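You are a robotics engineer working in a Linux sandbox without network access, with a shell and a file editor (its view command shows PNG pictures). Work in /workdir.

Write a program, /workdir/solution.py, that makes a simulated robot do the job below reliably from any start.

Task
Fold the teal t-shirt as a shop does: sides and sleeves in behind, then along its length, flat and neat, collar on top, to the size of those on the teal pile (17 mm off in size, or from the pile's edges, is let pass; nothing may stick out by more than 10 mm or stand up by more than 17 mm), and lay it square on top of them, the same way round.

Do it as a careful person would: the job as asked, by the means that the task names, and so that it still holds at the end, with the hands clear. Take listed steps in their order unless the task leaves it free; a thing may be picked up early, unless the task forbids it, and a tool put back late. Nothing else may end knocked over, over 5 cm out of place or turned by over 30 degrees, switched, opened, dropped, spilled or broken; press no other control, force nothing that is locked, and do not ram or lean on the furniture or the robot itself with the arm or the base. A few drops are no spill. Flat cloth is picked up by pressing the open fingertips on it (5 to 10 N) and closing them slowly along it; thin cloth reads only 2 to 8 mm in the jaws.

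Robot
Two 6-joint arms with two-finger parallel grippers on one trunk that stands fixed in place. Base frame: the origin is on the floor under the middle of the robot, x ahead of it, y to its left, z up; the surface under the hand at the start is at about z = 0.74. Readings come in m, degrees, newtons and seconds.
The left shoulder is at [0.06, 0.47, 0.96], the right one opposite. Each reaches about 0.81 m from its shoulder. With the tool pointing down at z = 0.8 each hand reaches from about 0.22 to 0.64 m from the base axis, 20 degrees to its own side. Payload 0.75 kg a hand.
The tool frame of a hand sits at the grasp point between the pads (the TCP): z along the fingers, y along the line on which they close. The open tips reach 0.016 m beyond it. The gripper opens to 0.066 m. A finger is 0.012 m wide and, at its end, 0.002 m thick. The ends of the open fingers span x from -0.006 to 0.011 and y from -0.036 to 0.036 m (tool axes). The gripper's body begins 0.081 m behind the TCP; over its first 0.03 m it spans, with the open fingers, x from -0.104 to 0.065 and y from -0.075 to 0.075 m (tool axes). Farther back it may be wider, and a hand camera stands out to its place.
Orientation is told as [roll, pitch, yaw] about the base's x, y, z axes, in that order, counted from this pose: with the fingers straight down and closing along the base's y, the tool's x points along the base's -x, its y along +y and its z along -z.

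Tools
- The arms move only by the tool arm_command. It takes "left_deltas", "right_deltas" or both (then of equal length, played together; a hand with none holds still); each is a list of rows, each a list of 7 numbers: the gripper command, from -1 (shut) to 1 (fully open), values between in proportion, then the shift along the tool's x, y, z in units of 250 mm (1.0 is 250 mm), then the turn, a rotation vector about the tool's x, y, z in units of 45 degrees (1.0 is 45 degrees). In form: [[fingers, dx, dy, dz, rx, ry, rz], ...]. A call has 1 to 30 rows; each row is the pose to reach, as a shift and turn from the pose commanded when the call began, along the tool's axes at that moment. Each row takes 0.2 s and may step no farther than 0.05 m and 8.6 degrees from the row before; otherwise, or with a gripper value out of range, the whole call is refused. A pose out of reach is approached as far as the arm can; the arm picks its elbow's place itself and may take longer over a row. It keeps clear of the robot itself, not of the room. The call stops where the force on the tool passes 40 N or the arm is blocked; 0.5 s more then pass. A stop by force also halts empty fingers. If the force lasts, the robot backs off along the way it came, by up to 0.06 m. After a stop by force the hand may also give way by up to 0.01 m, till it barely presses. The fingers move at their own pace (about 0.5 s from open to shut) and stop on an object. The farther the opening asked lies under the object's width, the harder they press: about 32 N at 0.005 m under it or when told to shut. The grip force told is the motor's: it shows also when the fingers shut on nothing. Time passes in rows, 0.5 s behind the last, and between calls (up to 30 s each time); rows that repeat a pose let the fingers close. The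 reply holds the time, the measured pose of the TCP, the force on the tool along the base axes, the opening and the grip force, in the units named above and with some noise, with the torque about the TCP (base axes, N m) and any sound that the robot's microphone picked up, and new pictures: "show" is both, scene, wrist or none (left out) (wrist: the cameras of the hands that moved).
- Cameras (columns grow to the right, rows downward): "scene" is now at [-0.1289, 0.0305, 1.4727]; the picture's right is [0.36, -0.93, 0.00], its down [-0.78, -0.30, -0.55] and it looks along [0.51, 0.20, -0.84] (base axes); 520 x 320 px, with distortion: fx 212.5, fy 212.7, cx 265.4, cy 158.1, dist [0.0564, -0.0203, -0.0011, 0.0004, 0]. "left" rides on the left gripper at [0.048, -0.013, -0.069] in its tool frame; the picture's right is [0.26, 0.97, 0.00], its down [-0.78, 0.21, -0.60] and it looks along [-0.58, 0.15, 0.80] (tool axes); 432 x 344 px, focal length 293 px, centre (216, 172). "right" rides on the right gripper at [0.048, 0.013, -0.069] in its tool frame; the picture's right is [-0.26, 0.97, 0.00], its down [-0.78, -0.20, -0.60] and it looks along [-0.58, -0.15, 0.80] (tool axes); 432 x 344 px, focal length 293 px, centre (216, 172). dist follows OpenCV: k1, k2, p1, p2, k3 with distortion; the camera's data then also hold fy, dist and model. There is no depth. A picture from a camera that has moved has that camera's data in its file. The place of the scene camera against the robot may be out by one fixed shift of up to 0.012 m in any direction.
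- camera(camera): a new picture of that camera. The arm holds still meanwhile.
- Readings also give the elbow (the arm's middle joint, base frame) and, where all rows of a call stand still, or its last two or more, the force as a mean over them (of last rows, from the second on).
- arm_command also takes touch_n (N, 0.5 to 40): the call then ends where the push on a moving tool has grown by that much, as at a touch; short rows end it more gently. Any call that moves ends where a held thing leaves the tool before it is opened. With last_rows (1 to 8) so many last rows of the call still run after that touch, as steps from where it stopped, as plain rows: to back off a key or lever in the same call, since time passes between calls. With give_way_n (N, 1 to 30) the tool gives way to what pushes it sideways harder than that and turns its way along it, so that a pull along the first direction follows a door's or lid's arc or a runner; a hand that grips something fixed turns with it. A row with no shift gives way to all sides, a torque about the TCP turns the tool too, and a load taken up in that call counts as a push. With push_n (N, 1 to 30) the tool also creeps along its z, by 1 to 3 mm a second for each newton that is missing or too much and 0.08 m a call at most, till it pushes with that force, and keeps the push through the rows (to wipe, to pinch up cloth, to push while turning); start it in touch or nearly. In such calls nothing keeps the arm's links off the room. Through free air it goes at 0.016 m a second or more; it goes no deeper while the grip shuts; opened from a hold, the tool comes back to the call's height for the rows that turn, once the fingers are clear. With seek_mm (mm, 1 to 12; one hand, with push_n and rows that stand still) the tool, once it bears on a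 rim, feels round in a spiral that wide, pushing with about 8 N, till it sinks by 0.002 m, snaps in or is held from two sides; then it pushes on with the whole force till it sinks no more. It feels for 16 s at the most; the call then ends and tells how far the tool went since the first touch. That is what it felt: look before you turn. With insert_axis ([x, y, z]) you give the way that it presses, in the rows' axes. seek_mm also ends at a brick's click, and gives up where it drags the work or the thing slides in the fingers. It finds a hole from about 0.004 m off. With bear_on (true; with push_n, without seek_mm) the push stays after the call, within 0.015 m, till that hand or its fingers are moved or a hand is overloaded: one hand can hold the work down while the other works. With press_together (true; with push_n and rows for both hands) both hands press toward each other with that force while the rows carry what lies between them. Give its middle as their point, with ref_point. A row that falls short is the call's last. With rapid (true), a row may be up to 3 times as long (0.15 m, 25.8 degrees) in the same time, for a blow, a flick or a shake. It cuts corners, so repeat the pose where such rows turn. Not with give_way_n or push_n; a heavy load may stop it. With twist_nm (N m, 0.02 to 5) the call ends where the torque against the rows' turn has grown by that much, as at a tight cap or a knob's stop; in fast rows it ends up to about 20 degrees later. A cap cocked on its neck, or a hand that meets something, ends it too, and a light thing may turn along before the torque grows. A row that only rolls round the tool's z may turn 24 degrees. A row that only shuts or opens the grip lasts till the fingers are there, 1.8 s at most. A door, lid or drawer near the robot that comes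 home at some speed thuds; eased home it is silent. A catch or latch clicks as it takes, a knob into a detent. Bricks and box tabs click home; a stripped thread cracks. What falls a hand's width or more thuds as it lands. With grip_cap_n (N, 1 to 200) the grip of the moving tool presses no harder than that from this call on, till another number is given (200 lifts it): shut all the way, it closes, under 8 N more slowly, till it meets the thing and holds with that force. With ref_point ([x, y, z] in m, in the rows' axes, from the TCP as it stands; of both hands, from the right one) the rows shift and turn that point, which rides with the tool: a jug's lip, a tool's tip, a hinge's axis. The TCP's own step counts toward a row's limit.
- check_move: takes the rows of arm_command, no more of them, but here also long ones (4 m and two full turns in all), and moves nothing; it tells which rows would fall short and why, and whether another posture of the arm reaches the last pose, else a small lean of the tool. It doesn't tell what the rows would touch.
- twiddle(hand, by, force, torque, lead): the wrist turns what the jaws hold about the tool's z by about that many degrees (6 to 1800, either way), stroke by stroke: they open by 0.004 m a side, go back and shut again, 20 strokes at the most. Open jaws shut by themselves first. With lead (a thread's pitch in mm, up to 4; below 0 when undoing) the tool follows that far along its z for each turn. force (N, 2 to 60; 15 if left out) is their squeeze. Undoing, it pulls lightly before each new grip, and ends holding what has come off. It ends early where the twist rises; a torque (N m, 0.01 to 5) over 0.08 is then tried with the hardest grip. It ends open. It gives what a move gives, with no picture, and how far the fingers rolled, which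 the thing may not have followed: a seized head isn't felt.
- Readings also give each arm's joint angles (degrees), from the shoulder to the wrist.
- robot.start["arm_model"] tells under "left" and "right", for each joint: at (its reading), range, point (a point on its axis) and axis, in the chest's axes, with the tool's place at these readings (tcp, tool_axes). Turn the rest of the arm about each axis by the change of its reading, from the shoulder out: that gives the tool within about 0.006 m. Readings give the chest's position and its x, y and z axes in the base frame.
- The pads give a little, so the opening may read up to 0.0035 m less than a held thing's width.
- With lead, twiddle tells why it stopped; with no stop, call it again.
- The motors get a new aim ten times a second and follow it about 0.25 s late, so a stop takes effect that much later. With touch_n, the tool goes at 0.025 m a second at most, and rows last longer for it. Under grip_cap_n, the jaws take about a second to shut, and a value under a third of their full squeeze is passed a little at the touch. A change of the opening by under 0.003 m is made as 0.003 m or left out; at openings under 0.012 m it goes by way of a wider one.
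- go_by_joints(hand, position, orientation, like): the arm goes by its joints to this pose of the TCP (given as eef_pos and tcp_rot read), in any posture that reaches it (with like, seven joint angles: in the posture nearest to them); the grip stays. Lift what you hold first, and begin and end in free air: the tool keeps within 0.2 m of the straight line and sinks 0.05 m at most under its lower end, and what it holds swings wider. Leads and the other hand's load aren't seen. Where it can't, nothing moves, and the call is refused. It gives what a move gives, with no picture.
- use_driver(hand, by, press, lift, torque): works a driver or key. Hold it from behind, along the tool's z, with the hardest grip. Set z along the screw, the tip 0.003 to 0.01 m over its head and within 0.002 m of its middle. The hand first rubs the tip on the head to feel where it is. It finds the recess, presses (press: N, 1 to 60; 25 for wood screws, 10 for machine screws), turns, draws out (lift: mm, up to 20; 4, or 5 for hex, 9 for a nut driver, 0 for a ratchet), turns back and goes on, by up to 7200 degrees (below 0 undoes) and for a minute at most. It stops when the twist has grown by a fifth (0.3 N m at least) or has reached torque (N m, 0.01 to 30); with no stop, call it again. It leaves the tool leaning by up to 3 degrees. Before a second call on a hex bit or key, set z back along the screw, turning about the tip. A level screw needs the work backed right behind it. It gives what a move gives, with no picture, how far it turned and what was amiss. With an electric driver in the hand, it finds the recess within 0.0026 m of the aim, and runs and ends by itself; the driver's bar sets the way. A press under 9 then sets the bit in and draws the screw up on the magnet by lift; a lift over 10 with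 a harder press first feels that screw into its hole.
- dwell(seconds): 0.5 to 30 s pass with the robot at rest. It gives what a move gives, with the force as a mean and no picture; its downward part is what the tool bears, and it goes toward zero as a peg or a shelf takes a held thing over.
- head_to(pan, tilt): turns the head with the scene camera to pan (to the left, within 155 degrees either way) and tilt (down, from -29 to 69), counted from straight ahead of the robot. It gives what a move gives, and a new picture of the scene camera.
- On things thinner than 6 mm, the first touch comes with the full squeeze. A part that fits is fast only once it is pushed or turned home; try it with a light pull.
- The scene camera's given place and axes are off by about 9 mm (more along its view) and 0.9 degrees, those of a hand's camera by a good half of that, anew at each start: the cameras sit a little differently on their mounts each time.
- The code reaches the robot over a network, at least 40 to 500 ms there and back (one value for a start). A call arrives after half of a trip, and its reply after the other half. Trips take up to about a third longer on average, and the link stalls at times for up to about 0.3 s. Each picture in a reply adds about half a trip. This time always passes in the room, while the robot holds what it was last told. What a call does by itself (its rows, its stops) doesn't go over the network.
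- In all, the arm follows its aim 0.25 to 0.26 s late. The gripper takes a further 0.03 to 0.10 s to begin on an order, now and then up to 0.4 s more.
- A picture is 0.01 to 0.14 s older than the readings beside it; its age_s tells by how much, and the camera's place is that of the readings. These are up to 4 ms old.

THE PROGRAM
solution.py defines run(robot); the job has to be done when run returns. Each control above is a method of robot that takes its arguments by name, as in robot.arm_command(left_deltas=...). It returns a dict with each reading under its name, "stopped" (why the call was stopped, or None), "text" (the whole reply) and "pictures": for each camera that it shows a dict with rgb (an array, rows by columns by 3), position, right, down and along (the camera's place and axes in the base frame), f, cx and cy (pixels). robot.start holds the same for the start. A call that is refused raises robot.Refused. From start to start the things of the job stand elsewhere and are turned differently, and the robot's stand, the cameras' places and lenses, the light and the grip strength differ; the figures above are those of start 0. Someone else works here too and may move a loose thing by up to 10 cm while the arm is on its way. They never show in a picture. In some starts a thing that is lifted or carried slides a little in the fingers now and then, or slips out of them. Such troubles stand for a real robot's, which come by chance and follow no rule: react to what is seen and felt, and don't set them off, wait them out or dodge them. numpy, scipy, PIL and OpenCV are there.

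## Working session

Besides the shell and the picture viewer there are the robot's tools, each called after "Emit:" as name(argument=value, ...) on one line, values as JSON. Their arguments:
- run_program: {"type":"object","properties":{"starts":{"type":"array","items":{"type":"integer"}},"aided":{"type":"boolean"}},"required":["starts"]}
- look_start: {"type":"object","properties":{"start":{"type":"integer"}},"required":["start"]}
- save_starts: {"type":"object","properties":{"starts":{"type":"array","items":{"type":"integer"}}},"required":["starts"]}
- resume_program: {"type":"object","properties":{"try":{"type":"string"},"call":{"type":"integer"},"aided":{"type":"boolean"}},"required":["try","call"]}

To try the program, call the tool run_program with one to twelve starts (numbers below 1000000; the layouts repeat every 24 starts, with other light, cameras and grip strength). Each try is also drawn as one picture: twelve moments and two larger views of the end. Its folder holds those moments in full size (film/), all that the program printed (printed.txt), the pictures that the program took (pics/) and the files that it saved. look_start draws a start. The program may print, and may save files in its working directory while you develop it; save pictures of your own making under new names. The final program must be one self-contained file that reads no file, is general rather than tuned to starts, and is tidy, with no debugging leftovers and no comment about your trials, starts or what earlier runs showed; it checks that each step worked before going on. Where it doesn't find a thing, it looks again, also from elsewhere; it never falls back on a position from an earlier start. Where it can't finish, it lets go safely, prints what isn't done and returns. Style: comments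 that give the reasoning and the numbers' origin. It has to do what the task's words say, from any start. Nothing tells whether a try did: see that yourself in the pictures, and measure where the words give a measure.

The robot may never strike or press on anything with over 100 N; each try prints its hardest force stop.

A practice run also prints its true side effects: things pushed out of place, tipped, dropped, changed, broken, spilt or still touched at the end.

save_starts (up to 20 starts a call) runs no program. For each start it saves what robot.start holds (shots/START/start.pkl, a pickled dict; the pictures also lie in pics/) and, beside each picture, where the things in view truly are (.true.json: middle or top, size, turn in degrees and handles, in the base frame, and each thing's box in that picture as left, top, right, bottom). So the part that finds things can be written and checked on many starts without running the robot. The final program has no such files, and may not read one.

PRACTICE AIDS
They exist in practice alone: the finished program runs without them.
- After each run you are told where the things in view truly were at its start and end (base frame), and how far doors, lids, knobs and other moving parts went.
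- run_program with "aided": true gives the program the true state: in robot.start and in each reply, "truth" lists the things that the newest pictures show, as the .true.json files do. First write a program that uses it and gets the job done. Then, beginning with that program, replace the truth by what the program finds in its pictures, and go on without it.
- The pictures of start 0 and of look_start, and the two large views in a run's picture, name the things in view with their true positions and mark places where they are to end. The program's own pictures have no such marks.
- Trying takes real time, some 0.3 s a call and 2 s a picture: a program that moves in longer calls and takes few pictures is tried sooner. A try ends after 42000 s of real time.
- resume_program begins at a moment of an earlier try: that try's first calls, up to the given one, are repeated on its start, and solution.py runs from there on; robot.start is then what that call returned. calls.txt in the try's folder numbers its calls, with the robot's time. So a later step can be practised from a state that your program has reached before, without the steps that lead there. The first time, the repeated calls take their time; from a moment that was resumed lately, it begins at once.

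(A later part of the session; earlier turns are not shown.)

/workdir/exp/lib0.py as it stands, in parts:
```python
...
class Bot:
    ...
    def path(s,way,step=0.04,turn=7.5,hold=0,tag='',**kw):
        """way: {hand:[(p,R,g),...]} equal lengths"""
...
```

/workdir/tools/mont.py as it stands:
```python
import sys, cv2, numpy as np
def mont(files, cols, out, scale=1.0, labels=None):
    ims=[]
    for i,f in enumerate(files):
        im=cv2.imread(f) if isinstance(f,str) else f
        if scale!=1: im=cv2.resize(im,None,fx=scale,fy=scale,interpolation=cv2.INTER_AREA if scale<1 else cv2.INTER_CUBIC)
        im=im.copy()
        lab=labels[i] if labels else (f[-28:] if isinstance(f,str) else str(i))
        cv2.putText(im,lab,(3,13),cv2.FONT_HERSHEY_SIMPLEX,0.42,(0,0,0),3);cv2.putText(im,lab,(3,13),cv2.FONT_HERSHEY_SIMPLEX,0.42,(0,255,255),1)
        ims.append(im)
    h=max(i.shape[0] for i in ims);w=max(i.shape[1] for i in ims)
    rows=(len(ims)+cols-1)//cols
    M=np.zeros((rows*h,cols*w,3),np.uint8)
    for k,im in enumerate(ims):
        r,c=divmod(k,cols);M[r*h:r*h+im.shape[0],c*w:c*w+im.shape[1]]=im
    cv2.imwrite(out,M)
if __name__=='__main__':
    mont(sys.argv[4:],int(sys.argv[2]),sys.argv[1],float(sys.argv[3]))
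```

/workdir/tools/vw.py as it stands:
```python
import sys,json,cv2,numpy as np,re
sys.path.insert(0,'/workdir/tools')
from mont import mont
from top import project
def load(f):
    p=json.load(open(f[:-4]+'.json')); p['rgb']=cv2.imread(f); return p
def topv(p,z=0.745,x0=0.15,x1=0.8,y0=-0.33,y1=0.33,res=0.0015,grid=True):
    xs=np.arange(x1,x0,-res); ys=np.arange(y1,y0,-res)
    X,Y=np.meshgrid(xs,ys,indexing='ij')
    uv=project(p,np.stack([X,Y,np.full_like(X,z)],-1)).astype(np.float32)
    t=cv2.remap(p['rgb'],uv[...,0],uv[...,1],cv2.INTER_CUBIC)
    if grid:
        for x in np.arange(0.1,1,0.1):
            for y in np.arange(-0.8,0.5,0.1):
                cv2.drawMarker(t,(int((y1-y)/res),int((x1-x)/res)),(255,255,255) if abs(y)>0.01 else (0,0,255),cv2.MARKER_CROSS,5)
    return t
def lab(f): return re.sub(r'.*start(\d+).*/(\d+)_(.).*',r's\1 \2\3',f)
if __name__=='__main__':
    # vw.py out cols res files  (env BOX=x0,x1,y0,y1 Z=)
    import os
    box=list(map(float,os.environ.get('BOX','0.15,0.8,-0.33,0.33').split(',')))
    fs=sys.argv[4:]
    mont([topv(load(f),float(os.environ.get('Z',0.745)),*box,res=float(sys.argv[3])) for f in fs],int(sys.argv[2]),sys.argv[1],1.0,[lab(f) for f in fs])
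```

View /workdir/v/m.png

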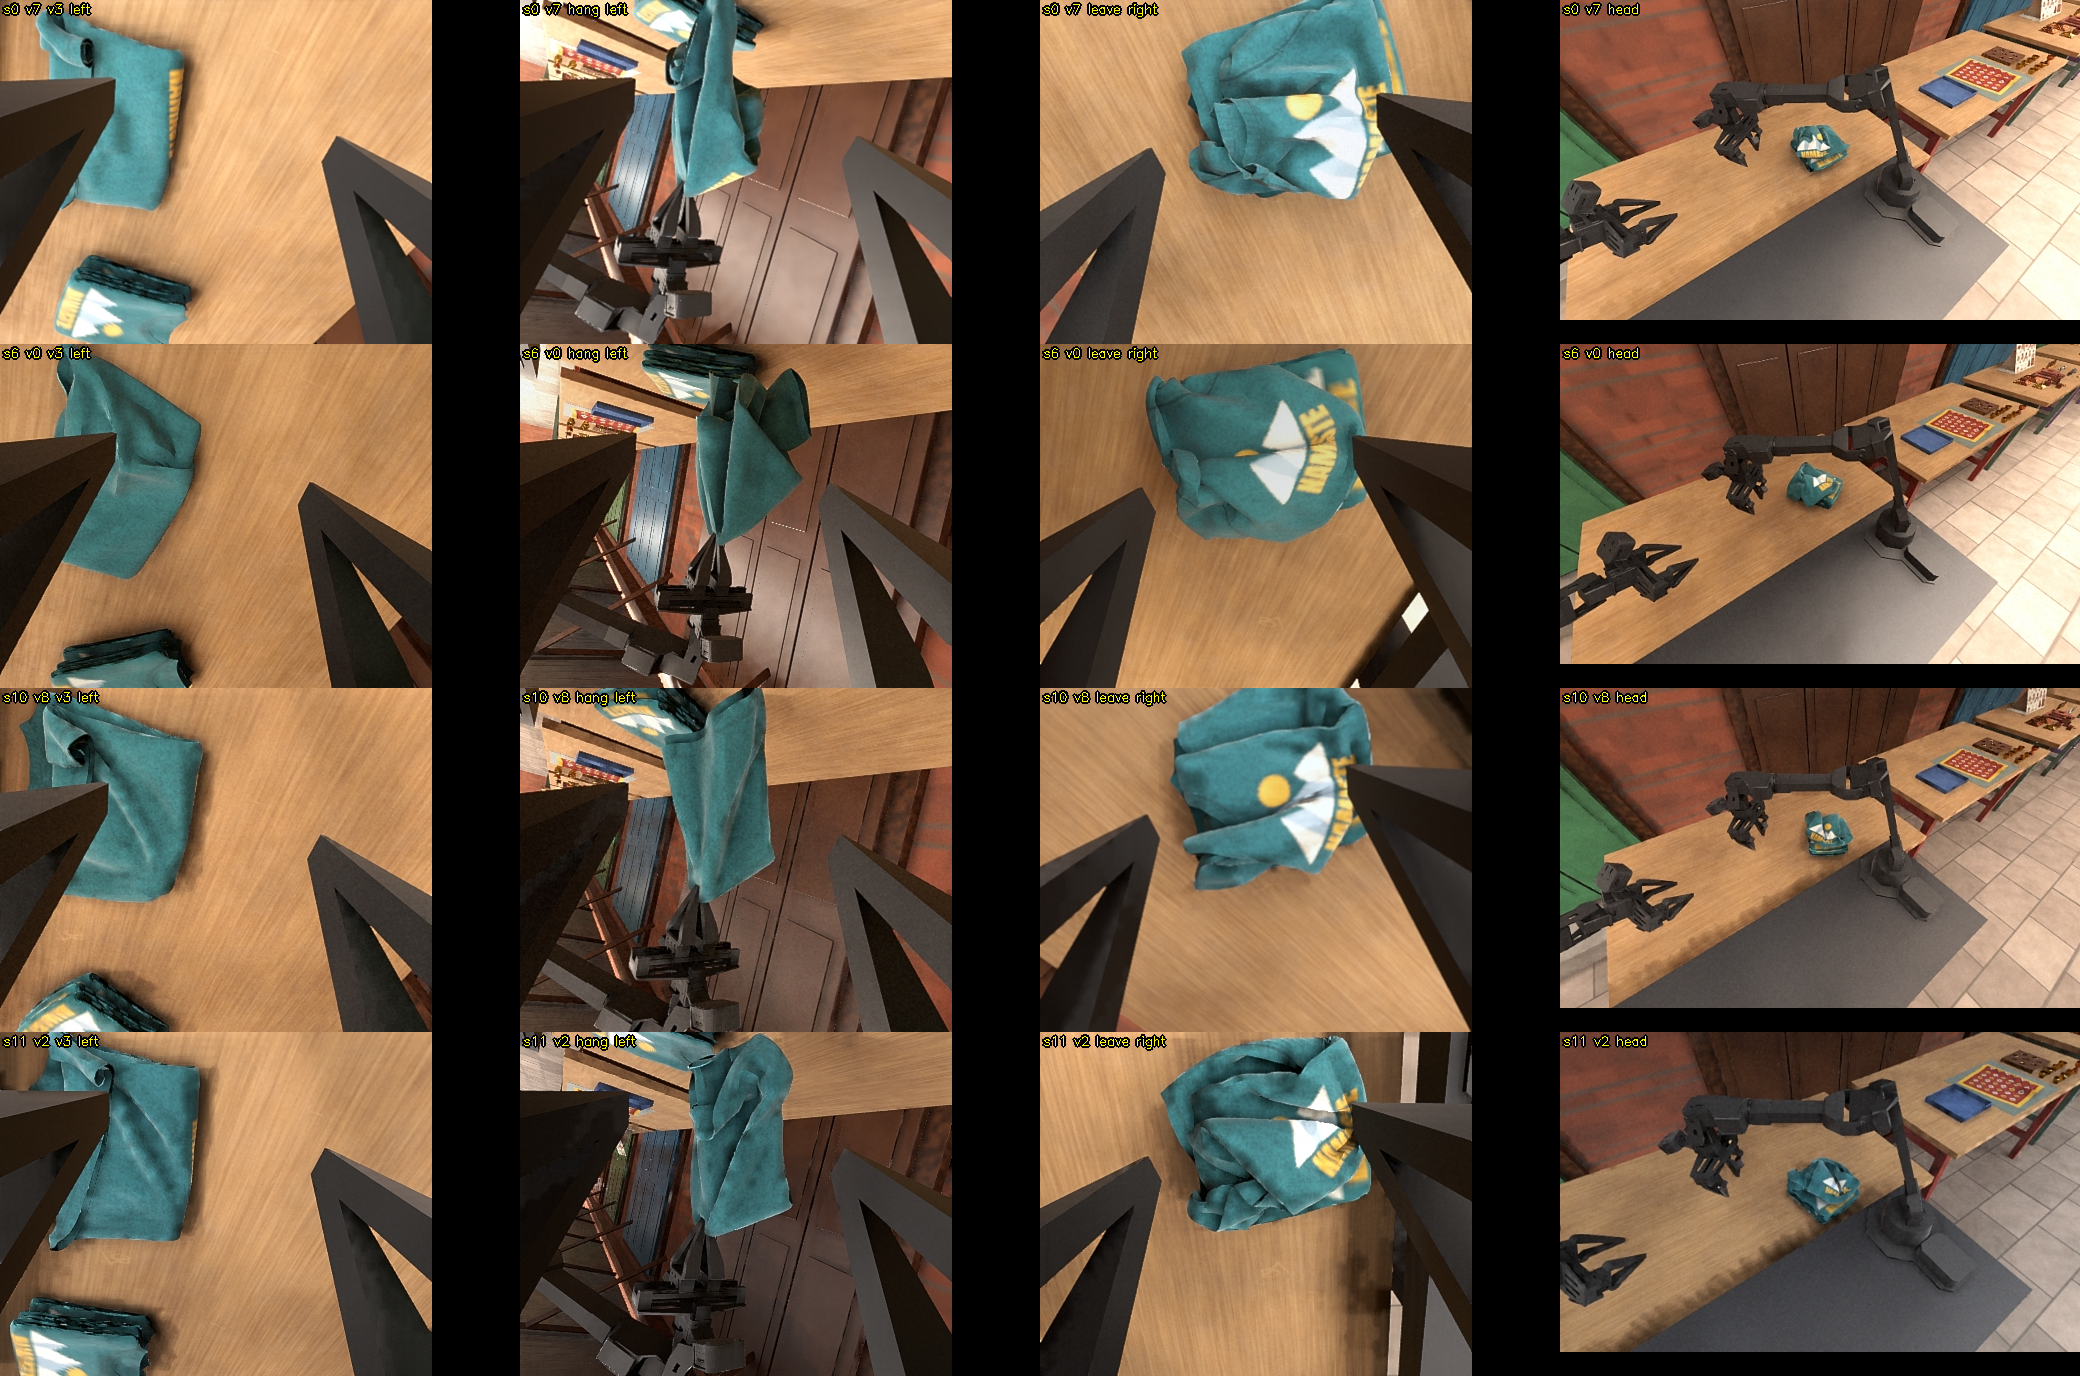

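```bash
cd /workdir; cat > tools/miss.py <<'E'
import sys,pickle,glob,cv2,numpy as np
sys.path.insert(0,'/workdir/tools')
from mont import mont
ims=[];labs=[]
for d in sorted(glob.glob(f'/workdir/runs/{sys.argv[1]}_start*'),key=lambda d:int(d.split('start')[-1])):
    try: L=pickle.load(open(d+'/log.pkl','rb'))
    except: continue
    n=0
    for i,(t,r,c) in enumerate(L):
        if t.startswith('pinch'):
            n+=1
            for h in ('left','right'):
                if (h in t or 'both' in t) and r[h+'_finger_gap']<0.001 and h in r['pictures'] and h in L[i-1][1]['pictures']:
                    a=L[i-1][1]['pictures'][h]['rgb'][20:230,60:380,::-1]; b=r['pictures'][h]['rgb'][20:230,140:300,::-1]
                    ims.append(np.hstack([a,b])); labs.append(f"s{d.split('start')[-1]} p{n} {h} z{r[h+'_eef_pos'][2]} Fz{r[h+'_contact_force'][2]} dt{r['time_s']-L[i-1][1]['time_s']:.1f} tilt{r[h+'_tcp_rot'][1]}")
mont(ims[:16],4,'v/m.png',1.0,labs)
E
python tools/miss.py 010; grep -B1 -A3 'stopped' runs/010_start1/log.txt | cut -c1-250
```

```text
     shirt [[0.402, -0.212, 0.742], [0.649, -0.147, 0.742], [0.342, -0.326, 0.747], [0.452, 0.043, 0.745]] [0.298, -0.137, 0.763] 0.44 0.784
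[26] hover both t=62.5 real=334 stop=stopped in row 2 (right hand): the force on the tool passed its limit at 58 N (the readings are from after the stop) (hand on the robot's body); the commanded pose is now the measured one []
     left [0.2531, 0.0125, 0.7596] [-1.6, 0.7, -24.9] err [  5.   4. -30.] F [0.0, -0.2, 0.6] gap 0.04 0.0
     right [0.2163, -0.3043, 0.7766] [1.8, -2.8, 21.2] err [ 25. -13. -13.] F [-0.1, 0.9, 1.4] gap 0.0227 0.0
     shirt [[0.402, -0.212, 0.742], [0.649, -0.147, 0.742], [0.342, -0.326, 0.747], [0.452, 0.043, 0.745]] [0.298, -0.137, 0.763] 0.44 0.784
[27] down both t=64.0 real=336 stop=stopped in row 1 (right hand): the arm was blocked (hand on the robot's body); the commanded pose is now the measured one ["right hand out of reach, approached as far as the arm can: row 1 (row 1: the arm would mee
     left [0.2518, 0.0131, 0.759] [-1.4, 1.0, -24.9] err [ 4.  4. -9.] F [-0.2, 0.1, 0.3] gap 0.04 0.0
     right [0.2169, -0.3054, 0.7767] [1.7, -2.7, 20.9] err [ 25. -14.   9.] F [1.3, -0.6, -0.4] gap 0.0397 0.1
     shirt [[0.402, -0.212, 0.742], [0.649, -0.147, 0.742], [0.342, -0.326, 0.747], [0.452, 0.043, 0.745]] [0.298, -0.137, 0.763] 0.44 0.784
```

View /workdir/v/m.png

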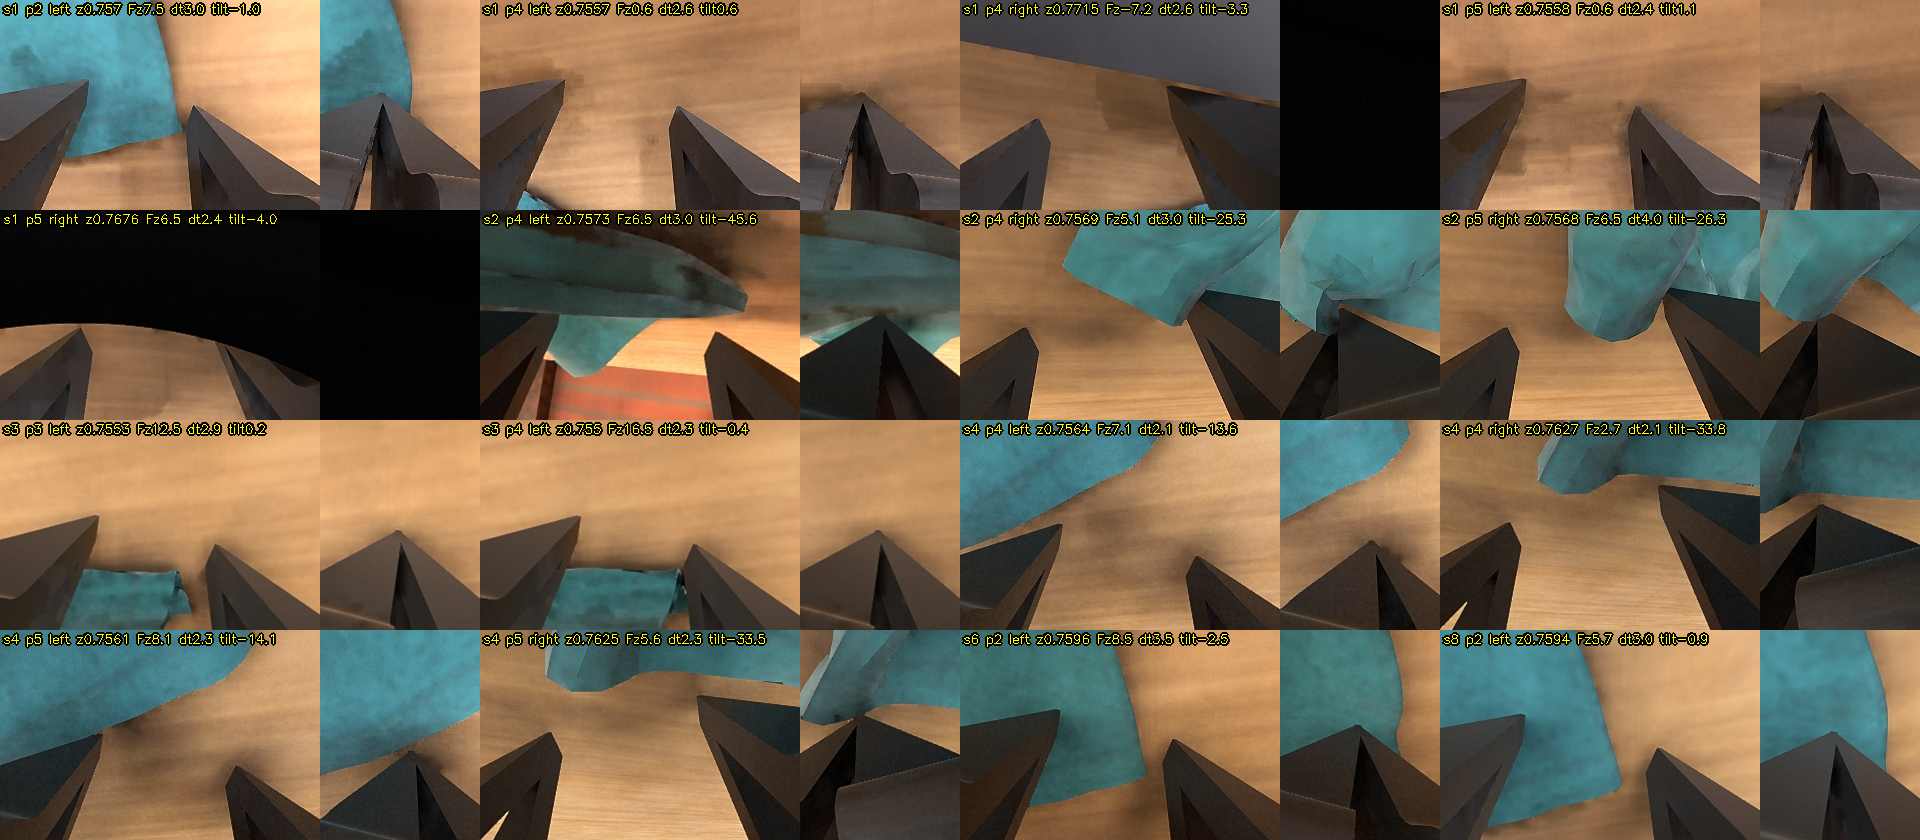

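```bash
cd /workdir && ls && ls exp tools runs | head -150 && cat exp/lib0.py
```

```text
exp
pics
runs
shots
solution.py
start0
tools
v
exp:
e1.py
e2.py
e3.py
e4.py
e5.py
e6.py
e7.py
e8.py
lib0.py
lib1.py

runs:
002_start1
003_start0
004_start0
004_start1
004_start2
004_start3
004_start5
004_start6
005_start0
005_start1
005_start2
005_start3
005_start5
005_start6
005_start7
005_start8
006_start0
006_start1
006_start2
006_start9
007_start0
007_start1
007_start10
007_start11
007_start2
007_start3
007_start4
007_start5
007_start6
007_start7
007_start8
007_start9
008_start0
008_start1
008_start10
008_start11
008_start2
008_start3
008_start4
008_start5
008_start6
008_start7
008_start8
008_start9
009_start0
009_start1
009_start10
009_start11
009_start2
009_start3
009_start4
009_start5
009_start6
009_start7
009_start8
009_start9
010_start0
010_start1
010_start10
010_start11
010_start2
010_start3
010_start4
010_start5
010_start6
010_start7
010_start8
010_start9

tools:
crop.py
miss.py
mont.py
pics.py
top.py
vw.py
import time, math, pickle
import numpy as np, cv2
from scipy.spatial.transform import Rotation as Rot, Slerp
R0=np.diag([-1.,1.,-1.])
SH={'left':np.array([0.06,0.47,0.96]),'right':np.array([0.06,-0.47,0.96])}
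SG={'left':1,'right':-1}
LOG=open('log.txt','w')
def say(*a): print(*a,file=LOG,flush=True)
def rot_of(rpy): return Rot.from_euler('xyz',rpy,degrees=True).as_matrix()@R0
def rpy_of(R): return Rot.from_matrix(R@R0).as_euler('xyz',degrees=True)
def ori(yaw=0,tilt=0,toward=None):
    a=math.radians(yaw if toward is None else toward)
    return Rot.from_rotvec(np.array([math.sin(a),-math.cos(a),0])*math.radians(tilt)).as_matrix()@rot_of([0,0,yaw])
def azim(h,p): return math.degrees(math.atan2(p[1]-SH[h][1],p[0]-SH[h][0]))
def margin(h,p,R):
    w=np.asarray(p)-0.2*R[:,2]-SH[h]; r=math.hypot(w[0],w[1]); d=math.hypot(r,w[2])
    m=0.6-d
    if m>-0.005:
        q2=math.degrees(math.atan2(r,w[2])-math.acos(min(1,(0.3058**2+d*d-0.09)/(2*0.3058*d))))-11.3
        m=min(m,(67-q2)*0.001)
    return m
def reach_ori(h,p,yaw=None,lo=0,hi=42):
    yaw=azim(h,p) if yaw is None else yaw
    for t in np.arange(lo,hi,2.0):
        if margin(h,p,ori(yaw,t))>0: break
    return ori(yaw,t)
class Bot:
    def __init__(s,robot):
        s.r=robot; s.last=robot.start; s.g={h:(1.0 if robot.start[h+'_finger_gap']>0.02 else -1.0) for h in SH}; s.n=0; s.t0=time.time(); s.log=[('start',{k:v for k,v in robot.start.items() if k!='text'},None)]
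        s.cmd={h:(s.pos(h),s.rot(h)) for h in SH}
    def pos(s,h): return np.array(s.last[h+'_eef_pos'])
    def rot(s,h): return rot_of(s.last[h+'_tcp_rot'])
    def sync(s,h): s.cmd[h]=(s.pos(h),s.rot(h))
    def note(s,r,tag=''):
        if 'left_eef_pos' in r: s.last=r
        s.n+=1
        s.log.append((tag,{k:v for k,v in r.items()},dict(s.cmd)))
        say(f"[{s.n}] {tag} t={r.get('time_s')} real={time.time()-s.t0:.0f} stop={r.get('stopped')}",[l for l in r['text'].split('\n') if 'reach' in l or 'sound' in l])
        for h in SH:
            if h+'_eef_pos' in r and (h in tag or 'both' in tag): say('    ',h,r[h+'_eef_pos'],r[h+'_tcp_rot'],'err',np.round(1000*(s.pos(h)-s.cmd[h][0])),'F',r[h+'_contact_force'],'gap',r[h+'_finger_gap'],r[h+'_finger_force'])
        try:
            t=shirt(r); say('     shirt',t['own_corners'],t['neck'],t['lies_open'],t['top_z'])
        except Exception: pass
        return r
    def path(s,way,step=0.04,turn=7.5,hold=0,tag='',**kw):
        """way: {hand:[(p,R,g),...]} equal lengths"""
        hs=list(way); cur={h:(*s.cmd[h],s.g[h]) for h in hs}; base=dict(cur); rows={h:[] for h in hs}
        for k in range(len(way[hs[0]])):
            tg={}
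            for h in hs:
                w=list(way[h][k])+[None,None]
                tg[h]=(cur[h][0] if w[0] is None else np.array(w[0],float),cur[h][1] if w[1] is None else w[1],cur[h][2] if w[2] is None else w[2])
            n=max(1,max(math.ceil(max(np.linalg.norm(tg[h][0]-cur[h][0])/step,np.degrees(Rot.from_matrix(cur[h][1].T@tg[h][1]).magnitude())/turn)) for h in hs))
            for h in hs:
                rv=Rot.from_matrix(cur[h][1].T@tg[h][1]).as_rotvec()
                for i in range(1,n+1):
                    u=i/n
                    rows[h].append((cur[h][0]+(tg[h][0]-cur[h][0])*u,cur[h][1]@Rot.from_rotvec(rv*u).as_matrix(),cur[h][2]+(tg[h][2]-cur[h][2])*u))
            cur=tg
        for h in hs:
            rows[h]+=[rows[h][-1]]*hold
            m=min(margin(h,p,R) for p,R,g in rows[h])
            if m<-0.002: say('   !! margin',h,round(m,3))
        N=len(rows[hs[0]])
        for a in range(0,N,30):
            args={}
            for h in hs:
                p0,Rb,_=base[h]
                args[h+'_deltas']=[[float(g)]+list(map(float,Rb.T@(p-p0)/0.25))+list(map(float,np.degrees(Rot.from_matrix(Rb.T@R).as_rotvec())/45)) for p,R,g in rows[h][a:a+30]]
                base[h]=rows[h][a:a+30][-1]; s.g[h]=base[h][2]; s.cmd[h]=base[h][:2]
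            k2=dict(kw)
            if a+30<N: k2.pop('show',None)
            r=s.note(s.r.arm_command(**args,**k2),tag+' '+(hs[0] if len(hs)==1 else 'both'))
            if r['stopped'] or 'out of reach' in r['text'] or 'push_n' in kw:
                for h in hs: s.sync(h)
                break
        return r
    def go(s,h,p=None,R=None,g=None,**kw): return s.path({h:[(p,R,g)]},**kw)
    def cam(s,c): return s.note(s.r.camera(camera=c),'cam_'+c[0])
    def head(s,pan,tilt): return s.note(s.r.head_to(pan=pan,tilt=tilt),'head')
    def save(s): pickle.dump(s.log,open('log.pkl','wb'))
def things(r):
    t=r.get('truth'); return t['things'] if isinstance(t,dict) else t
def shirt(r): return [x for x in things(r) if x['name']=='teal t-shirt'][0]
def which(robot):
    c=shirt(robot.start)['centre']
    import glob,json
    for i in range(20):
        t=json.load(open(f'/workdir/shots/{i}/pics/000_scene.true.json'))['things'][0]['centre']
        if abs(t[0]-c[0])+abs(t[1]-c[1])<0.002: return i
def variant():
    import os
    for k in range(100):
        try:
            os.close(os.open(f'/tmp/variant_{BATCH}_{k}',os.O_CREAT|os.O_EXCL)); return k
        except FileExistsError: pass
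HANDS=('left','right')
def G(w): return w/0.033-1
def both(x,w,z,t=30,yaw=50,g=None,y0=0): return {h:([x,y0+SG[h]*w,z],ori(-SG[h]*yaw,t),g) for h in HANDS}
def seq(*ws): return {h:[w[h] for w in ws] for h in ws[0]}
def pinch(b,P,width=0.04,slow=True,yaw=None,push=5,lo=10,above=0.07,z0=0.766,via=None):
    R={}; T={}
    for h in P:
        p=np.r_[P[h][:2],0.757]
        R[h]=reach_ori(h,p-[0,0,0.008],yaw=None if yaw is None else yaw[h],lo=lo,hi=46)
        # tip on the target
        T[h]=np.r_[P[h][:2]-R[h][:2,2]*(0.016+(z0-0.757)/-R[h][2,2]),z0]
    way={h:([via[h]] if via else [])+[(T[h]+[0,0,above],R[h],G(width)),(T[h],R[h],G(width))] for h in P}
    b.path(way,step=0.048,turn=8.4,show='wrist',tag='down')
    n=4 if slow else 1
    gs=np.linspace(G(width),-1,n+1)[1:]
    b.path({h:[(None,None,None)]*4+[(T[h]+[0.0006*((i+1)%2),0,0],None,g) for i,g in enumerate(list(gs)+[-1,-1])] for h in P},push_n=push,show='wrist',tag='pinch')
    return R
def park(b,hs=HANDS,show='scene',pre=0):
    b.path({h:[(b.cmd[h][0]+[0,0,0.002],None,G(0.035)),(b.cmd[h][0]+[0,0,0.004],None,None),(b.cmd[h][0]-0.04*b.cmd[h][1][:,2]+[0,0,0.03],None,None),([0.33,0.36*SG[h],0.93],ori(-SG[h]*35,10),None)] for h in hs},step=0.048,turn=8.4,show=show,tag='park')
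def stage1(b,robot,x_end,slow=True,shake=1):
    sh=shirt(robot.start); c=np.array(sh['centre']); oc=np.array(sh['corners'])
    P={'left':oc[0],'right':oc[1]}
    for h in P:
        d=(c-P[h])[:2]; P[h]=P[h][:2]+d/np.linalg.norm(d)*0.018
    pinch(b,P,0.055,slow,lo=14,above=0.09,z0=0.772)
    b.path(seq({h:(b.pos(h)+[0,0.01*SG[h],0.09],None) for h in P},both(0.45,0.19,1.17,50),both(0.45,0.225,1.17,50)),step=0.048,turn=8.4,show='scene',tag='lift')
    w=0.215
    if shake==1:
        b.path(seq(*[both(0.45,w-0.02*(z<1.17),z,50) for z in (1.25,1.11,1.25,1.11,1.17)],both(0.45,0.225,1.17,50)),step=0.149,turn=25,rapid=True,show='scene',tag='shake')
    if shake==2:
        b.path(seq(*[both(x,w,1.17,50) for x in (0.38,0.52,0.52,0.38,0.38,0.52,0.45)],both(0.45,0.225,1.17,50)),step=0.149,turn=25,rapid=True,show='scene',tag='shake')
    w=0.222
    b.path(seq(both(0.68,w,1.08,55,35),both(x_end+0.08,w,0.81,20),both(x_end,w,0.772,15)),step=0.048,turn=8.4,tag='lay')
    park(b)
def project(p,P):
    d=P-np.array(p['position']); x=d@np.array(p['right']); y=d@np.array(p['down']); z=d@np.array(p['along'])
    x=x/z;y=y/z
    if 'dist' in p:
        k1,k2,p1,p2,k3=p['dist']; r2=x*x+y*y; f=1+k1*r2+k2*r2*r2+k3*r2**3
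        x,y=x*f+2*p1*x*y+p2*(r2+2*x*x), y*f+p1*(r2+2*y*y)+2*p2*x*y
    return np.stack([x*p['f']+p['cx'], y*p.get('fy',p['f'])+p['cy']],-1)
def outline(p,near,z=0.744):
    res=0.002; xs=np.arange(0.2,0.85,res); ys=np.arange(-0.8,0.45,res)
    X,Y=np.meshgrid(xs,ys,indexing='ij')
    uv=project(p,np.stack([X,Y,np.full_like(X,z)],-1)).astype(np.float32)
    t=cv2.remap(p['rgb'].astype(np.float32),uv[...,0],uv[...,1],cv2.INTER_LINEAR)
    s=(np.minimum(t[...,1],t[...,2])-t[...,0])/(t.sum(-1)+10)
    core=cv2.morphologyEx((s>0.08).astype(np.uint8),cv2.MORPH_OPEN,np.ones((3,3)))
    m=(cv2.dilate(core,np.ones((7,7)))>0)&(s>-0.04)
    cs,_=cv2.findContours(m.astype(np.uint8),cv2.RETR_EXTERNAL,cv2.CHAIN_APPROX_NONE)
    cs=[np.c_[xs[c[:,0,1]],ys[c[:,0,0]]] for c in cs if cv2.contourArea(c)>1000]
    return min(cs,key=lambda c:np.linalg.norm(c.mean(0)-near))
def lean(R,n,deg):
    """wrist leans toward n"""
    return Rot.from_rotvec(np.array([-n[1],n[0],0])*math.radians(deg)).as_matrix()@R
def edge_ori(h,p,yaw,n,roll=7,lo=0,z=0.749):
    for t in np.arange(lo,62,2.0):
        R=lean(ori(yaw,t),n,roll)
        if margin(h,np.r_[p[:2],z]+[0,0,0.014]-0.0*R[:,2],R)>0: break
    return R
def tcp(tip,R): return np.asarray(tip)-0.016*R[:,2]
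def epinch(b,P,R,width=0.04,push=5,above=0.06,z=0.742,tries=3):
    hs=list(P); gaps={}
    for it in range(tries):
        T={h:tcp(np.r_[P[h][:2],z+0.002],R[h])-R[h][:,2]*0.008 for h in hs}
        b.path({h:[(T[h]+[0,0,above if it==0 else 0.012],R[h],G(width)),(T[h],R[h],G(width))] for h in hs},step=0.048,turn=8.4,show='wrist',tag='down')
        b.path({h:[(None,None,None)]*4+[(T[h]+[0.0006*((i+1)%2),0,0],None,g) for i,g in enumerate([G(width/2),-1,-1,-1])] for h in hs},push_n=push+2*it,show='wrist',tag='pinch')
        hs=[h for h in hs if b.last[h+'_finger_gap']<0.001]
        if not hs: return True
    return False
def tip_of(b,h): return b.pos(h)+0.016*b.rot(h)[:,2]
def arc(p0,p1,R0_,R1,height,n=6):
    sl=Slerp([0,1],Rot.from_matrix([R0_,R1])); out=[]
    for i in range(1,n+1):
        a=math.pi*i/n; u=(1-math.cos(a))/2
        R=sl(u).as_matrix(); p=p0+(p1-p0)*u+[0,0,height*math.sin(a)]
        out.append((tcp(p,R),R,None))
    return out
def leave(b,h,p,R,up=0.05):
    return [(p+[0,0,0.001],R,G(0.012)),(p+[0,0,0.002],R,G(0.025)),(p+[0,0,0.003],R,None),(p-0.02*R[:,2]+[0,0,up],R,None)]
PARK={h:([0.33,0.36*SG[h],0.93],ori(-SG[h]*35,10),None) for h in HANDS}
```

```bash
cd /workdir && cat exp/lib1.py && cat exp/e8.py && cat tools/pics.py
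```

```text
Z=np.array([0,0,1.])
def run(robot):
    b=Bot(robot)
    try: job(b,robot)
    finally: b.save()
def W(tip,R,g=None): return (tcp(tip,R),R,g)
def find_pile(b):
    for pan in (-35,-15,-55):
        ts=[t for t in things(b.last) if t['name'].startswith('folded')]
        if ts and max(t['centre'][2] for t in ts)>0.785: break
        b.path({'right':[([0.3,-0.05,1.0],None)]},step=0.048)
        b.head(pan,50)
    else: ts=[t for t in things(b.last) if t['name'].startswith('folded')]
    if not ts: return {'centre':[0.45,-0.5,0.79],'yaw':-90}
    return max(ts,key=lambda t:t['centre'][2])
def frame(b):
    sh=shirt(b.last); oc=np.array(sh['own_corners'])[:,:2]
    u=oc[0]-oc[1]; w=np.linalg.norm(u); u/=w
    return oc,u,np.array([u[1],-u[0]]),w,np.array(sh['neck'])[:2]
def gpinch(b,P,R,width=0.04,push=5,above=0.05,z=0.742,tries=2,N=None):
    """pinch with the tracking error taken out at a hover"""
    hs=list(P)
    for it in range(tries):
        T={h:tcp(np.r_[P[h][:2],z+0.002],R[h])-R[h][:,2]*0.008 for h in hs}
        b.path({h:[(T[h]+[0,0,above if it==0 else 0.03],R[h],G(width)),(T[h]+[0,0,0.022],R[h],G(width))] for h in hs},step=0.048,turn=8.4,show='wrist',tag='hover')
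        for h in hs: T[h][:2]-=0.8*(b.pos(h)-b.cmd[h][0])[:2]
        b.path({h:[(T[h],R[h],G(width))] for h in hs},show='wrist',tag='down')
        b.path({h:[(None,None,None)]*3+[(T[h]+[0.0006*((i+1)%2),0,0],None,g) for i,g in enumerate([-1,-1,-1])] for h in hs},push_n=push+2*it,show='wrist',tag='pinch')
        hs=[h for h in hs if b.last[h+'_finger_gap']<0.001]
        if not hs: return True
        if N:
            for h in hs: P[h]=P[h]-0.008*N[h]
    return False
def glide(p0,p1,R0_,R1,height,up=50,down=35):
    d=np.linalg.norm((p1-p0)[:2]); u0=min(0.45,height/math.tan(math.radians(up))/d); u1=max(u0+0.01,1-height/math.tan(math.radians(down))/d)
    sl=Slerp([0,1],Rot.from_matrix([R0_,R1]))
    return [W(p0+(p1-p0)*u+Z*hh,sl(u).as_matrix()) for u,hh in ((u0,height),(u1,height),(1,0))]
def let_go(p,R,s=np.zeros(3),g=0.025):
    return [(p+0.001*Z,R,G(g/2)),(p+s*0.5+0.002*Z,R,G(g)),(p+s+0.004*Z,R,None),(p+s-0.01*R[:,2]+0.06*Z,R,None)]
def aim(h,eye,at):
    """tool pose that puts the wrist camera at eye, with at a bit above the picture's middle"""
    eye=np.array(eye,float); d=np.array(at,float)-eye; yaw=math.degrees(math.atan2(d[1],d[0])); dep=math.degrees(math.atan2(-d[2],math.hypot(d[0],d[1])))
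    R=ori(yaw,90-dep-24)
    return (eye-R@np.array([0.048,0,-0.069]),R,1)
BATCH='e8'
def job(b,robot):
    k=variant()
    page=k%3; shift=(0.015,0.04)[(k//3)%2]; fast=k//6; style=k%4
    say('variant',k,'page',page,'shift',shift,'fast',fast,'style',style)
    pile=find_pile(b); say('pile',pile)
    b.head(-8,45)
    stage1(b,robot,0.345 if page<2 else 0.31,False,1)
    oc,u,a,w,neck=frame(b)
    if abs(w-0.32)>0.03: return
    P={'left':oc[0]-0.010*u-0.016*a,'right':oc[1]+0.010*u-0.016*a}
    R={h:edge_ori(h,P[h],-SG[h]*22,u*SG[h],roll=2) for h in HANDS}
    if not gpinch(b,P,R,N={h:u*SG[h] for h in HANDS}): return
    w=0.157; up={h:(b.pos(h)+[-0.03,0,0.05],None) for h in HANDS}
    if page==0: way=seq(up,both(0.42,w,0.98,25,35),both(0.27,w,1.01,15,45))
    if page==1: way=seq(up,both(0.42,w,1.0,25,35),both(0.25,w,1.07,25,45))
    if page==2: way=seq(up,both(0.35,w,1.1,40,40),both(0.21,w,1.21,50,50),both(0.21,w,1.17,45,50))
    b.path(way,step=0.045,turn=8.4,tag='up2',show='scene')
    if page==2: b.path(seq(both(0.36,w,1.02,38,40),both(0.50,w,0.89,30,30)),step=0.149,turn=25,rapid=True,tag='jerk')
    b.path(seq(both(0.57,w,0.82,28,25),both(0.64,w,0.77,28,20)),step=0.045,turn=8.4,tag='lay2')
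    park(b)
    oc,u,a,w,neck=frame(b)
    hem=(oc[0]+oc[1])/2; a=hem-neck; a/=np.linalg.norm(a); u=np.array([-a[1],a[0]]); O=hem-0.43*a
    def shape():
        C=outline(b.last['pictures']['scene'],O+0.2*a)
        al=(C-O)@a; la=(C-O)@u
        if not hasattr(b,'d'):
            c=(C[np.argmax(C@(a+u))]+C[np.argmax(C@(a-u))])/2-hem; b.d=np.array([c@a-0.004,c@u]); say('offset',b.d)
        return al-b.d[0],la-b.d[1]
    def view(tag):
        b.path({'left':[([0.42,0.2,0.95],ori(-60,10),1),aim('left',[0.43,0.12,1.14],[0.43,0,0.74])]},show='wrist',step=0.048,turn=8.4,tag=tag)
        b.path({'left':[PARK['left']]},step=0.048,turn=8.4,show='scene')
    al,la=shape(); P={};R={};N={}
    for h in HANDS:
        s=SG[h]; m=abs(al-0.13)<0.005; l=(la[m]*s).max(); say('edge',h,l)
        N[h]=0.45*a+0.89*u*s
        P[h]=O+a*0.13+u*s*l-0.010*N[h]; R[h]=edge_ori(h,P[h],-s*25,N[h],roll=2)
    if not gpinch(b,P,R,N=N): return
    for h in HANDS:
        s=SG[h]; l=(P[h]-O)@u*s
        p1=np.r_[P[h]+u*s*(0.186-2*l)-a*shift,0.754]
        R1=edge_ori(h,p1,s*10,u*s,roll=3,z=0.753)
        way=glide(tip_of(b,h),p1,b.rot(h),R1,(l-0.09)*0.65)
        out=let_go(way[-1][0],R1,np.r_[-u*s*0.008,0])+[PARK[h]]
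        if fast:
            b.path({h:way},step=0.149,turn=25,rapid=True,tag='flip',show='scene'); way=[]
        b.path({h:way+out},step=0.045,turn=8.4,tag='side',show='scene')
    view('v2')
    al,la=shape(); P={};R={}
    for h in HANDS:
        s=SG[h]; m=al>0.37; l=(la[m]*s).max(); say('corner',h,l)
        P[h]=O+a*0.413+u*s*(l-0.014); R[h]=edge_ori(h,P[h],-s*25,u*s,roll=0); N[h]=u*s
    if not gpinch(b,P,R,0.05,N=N): return
    way={}
    for h in HANDS:
        p0=tip_of(b,h); p1=np.r_[O+a*0.042+u*((p0[:2]-O)@u),0.764]; R1=lean(ori(-SG[h]*20),u*SG[h],12)
        w_=glide(p0,p1,b.rot(h),R1,0.13,50,30)
        way[h]=w_+let_go(w_[-1][0],R1)+[PARK[h]]
    b.path(way,step=0.045,turn=8.4,tag='length',show='scene')
    al,la=shape(); say('package',al.min(),al.max(),la.min(),la.max())
    view('v3')
    m=al>al.max()-0.06
    cr=O+a*(al.max()-0.022)+u*(la[m].min()+la[m].max())/2
    h='right'; ya=math.degrees(math.atan2(a[1],a[0]))
    for t in range(0,40,2):
        R0_=lean(ori(ya+90,t),a,3)
        if margin(h,np.r_[cr,0.763],R0_)>0: break
    if not gpinch(b,{h:cr},{h:R0_},0.045,above=0.07,N={h:a}): return
    pa=math.radians(pile['yaw']+90); A=np.array([math.cos(pa),math.sin(pa),0]); pc=np.r_[pile['centre'][:2],0]
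    p0=tip_of(b,h); a3=np.r_[a,0]
    Rp=ori(math.degrees(pa)+90); top=0.802
    b.path({h:[W(p0+0.03*Z,R0_),W(p0+0.12*Z-0.04*a3+[0,-0.01,0],ori(ya+90)),W(p0+0.22*Z-0.07*a3+[0,-0.03,0],ori(ya+90)),W(p0+0.33*Z+[0,-0.14,0],ori(ya+90))]},step=0.04,turn=8.4,tag='lift',show='both')
    b.path({'left':[aim('left',[0.25,0.2,1.0],b.pos(h)-0.13*Z)]},step=0.048,turn=8.4,tag='hang',show='wrist')
    end=pc-A*(0.1145-0.012)+Z*(top+0.014)
    def reach(tip,t0=0):
        for t in range(t0,60,2):
            R=lean(Rp,-A,t)
            if margin(h,tcp(tip,R),R)>0.002: break
        return W(tip,R)
    t0=(0,0,-25,25)[style]
    way=[reach(pc+A*0.15+Z*(top+0.27),t0)]
    if style==0: way+=[reach(pc+A*0.14+Z*(top+0.21),t0),reach(end+0.03*A+0.03*Z,t0)]
    else: way+=[reach(pc+A*0.17+Z*(top+0.12),t0),reach(pc+A*0.11+Z*(top+0.07),t0),reach(end+0.05*A+0.035*Z,t0)]
    b.path({h:way[:-1]},step=0.04,turn=8.4,tag='over',show='scene')
    b.path({h:way[-1:]+[W(end,lean(Rp,-A,min(t0,10)))]},step=0.03,turn=8.4,tag='place',show='both')
    p,R=b.cmd[h]
    b.path({h:let_go(p,R,-0.006*A,0.035)+[aim(h,pc+Z*1.12+[0,0.1,0],pc+Z*0.82) if 0 else (pc+Z*1.08+[0.0,-0.02,0],ori(math.degrees(pa)+90,-20),1)]},step=0.048,turn=8.4,tag='leave',show='both')
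    b.go(h,[0.35,-0.1,1.0],ori(45),step=0.048,turn=8.4)
    b.head(-35,50)
# pics.py out cols scale run cam tagregex[:k] [starts]   -> montage of pictures in log.pkl; cam 'top' = rectified scene
import sys,pickle,re,glob,os,cv2,numpy as np
sys.path.insert(0,'/workdir/tools')
from mont import mont
from vw import topv
out,cols,scale,run=sys.argv[1],int(sys.argv[2]),float(sys.argv[3]),sys.argv[4]
specs=sys.argv[5].split(',')
ds=sorted(glob.glob(f'/workdir/runs/{run}_start*'),key=lambda d:int(d.split('start')[-1]))
if len(sys.argv)>6: ds=[f'/workdir/runs/{run}_start{s}' for s in sys.argv[6].split(',')]
box=list(map(float,os.environ.get('BOX','0.18,0.72,-0.29,0.29').split(',')))
crop=os.environ.get('CROP')
ims=[];labs=[]
for d in ds:
    try: L=pickle.load(open(d+'/log.pkl','rb'))
    except Exception as e: continue
    v=open(d+'/log.txt').readline().split()[1:2]
    for sp in specs:
        cam,tag,*k=sp.split(':')
        c={'top':'scene','s':'scene','l':'left','r':'right','tl':'left','tr':'right'}[cam]
        hits=[(t,r['pictures'][c]) for t,r,_ in L if re.search(tag,t) and c in (r.get('pictures') or {})]
        if k:
            try: hits=[hits[int(k[0])]]
            except IndexError: hits=[]
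        if not hits and len(specs)>1 and ims: ims.append(np.zeros_like(ims[-1])); labs.append('')
        for t,p in hits:
            p=dict(p); p['rgb']=np.ascontiguousarray(p['rgb'][...,::-1])
            if cam[0]=='t': im=topv(p,float(os.environ.get('Z',0.745)),*box,res=0.002/scale)
            else:
                im=p['rgb']
                if crop: x0,y0,x1,y1=map(int,crop.split(',')); im=im[y0:y1,x0:x1]
                im=cv2.resize(im,None,fx=scale,fy=scale,interpolation=cv2.INTER_AREA if scale<1 else cv2.INTER_CUBIC)
            ims.append(im); labs.append(f"s{d.split('start')[-1]} v{''.join(v)} {t}")
mont(ims,cols,out,1.0,labs)
```

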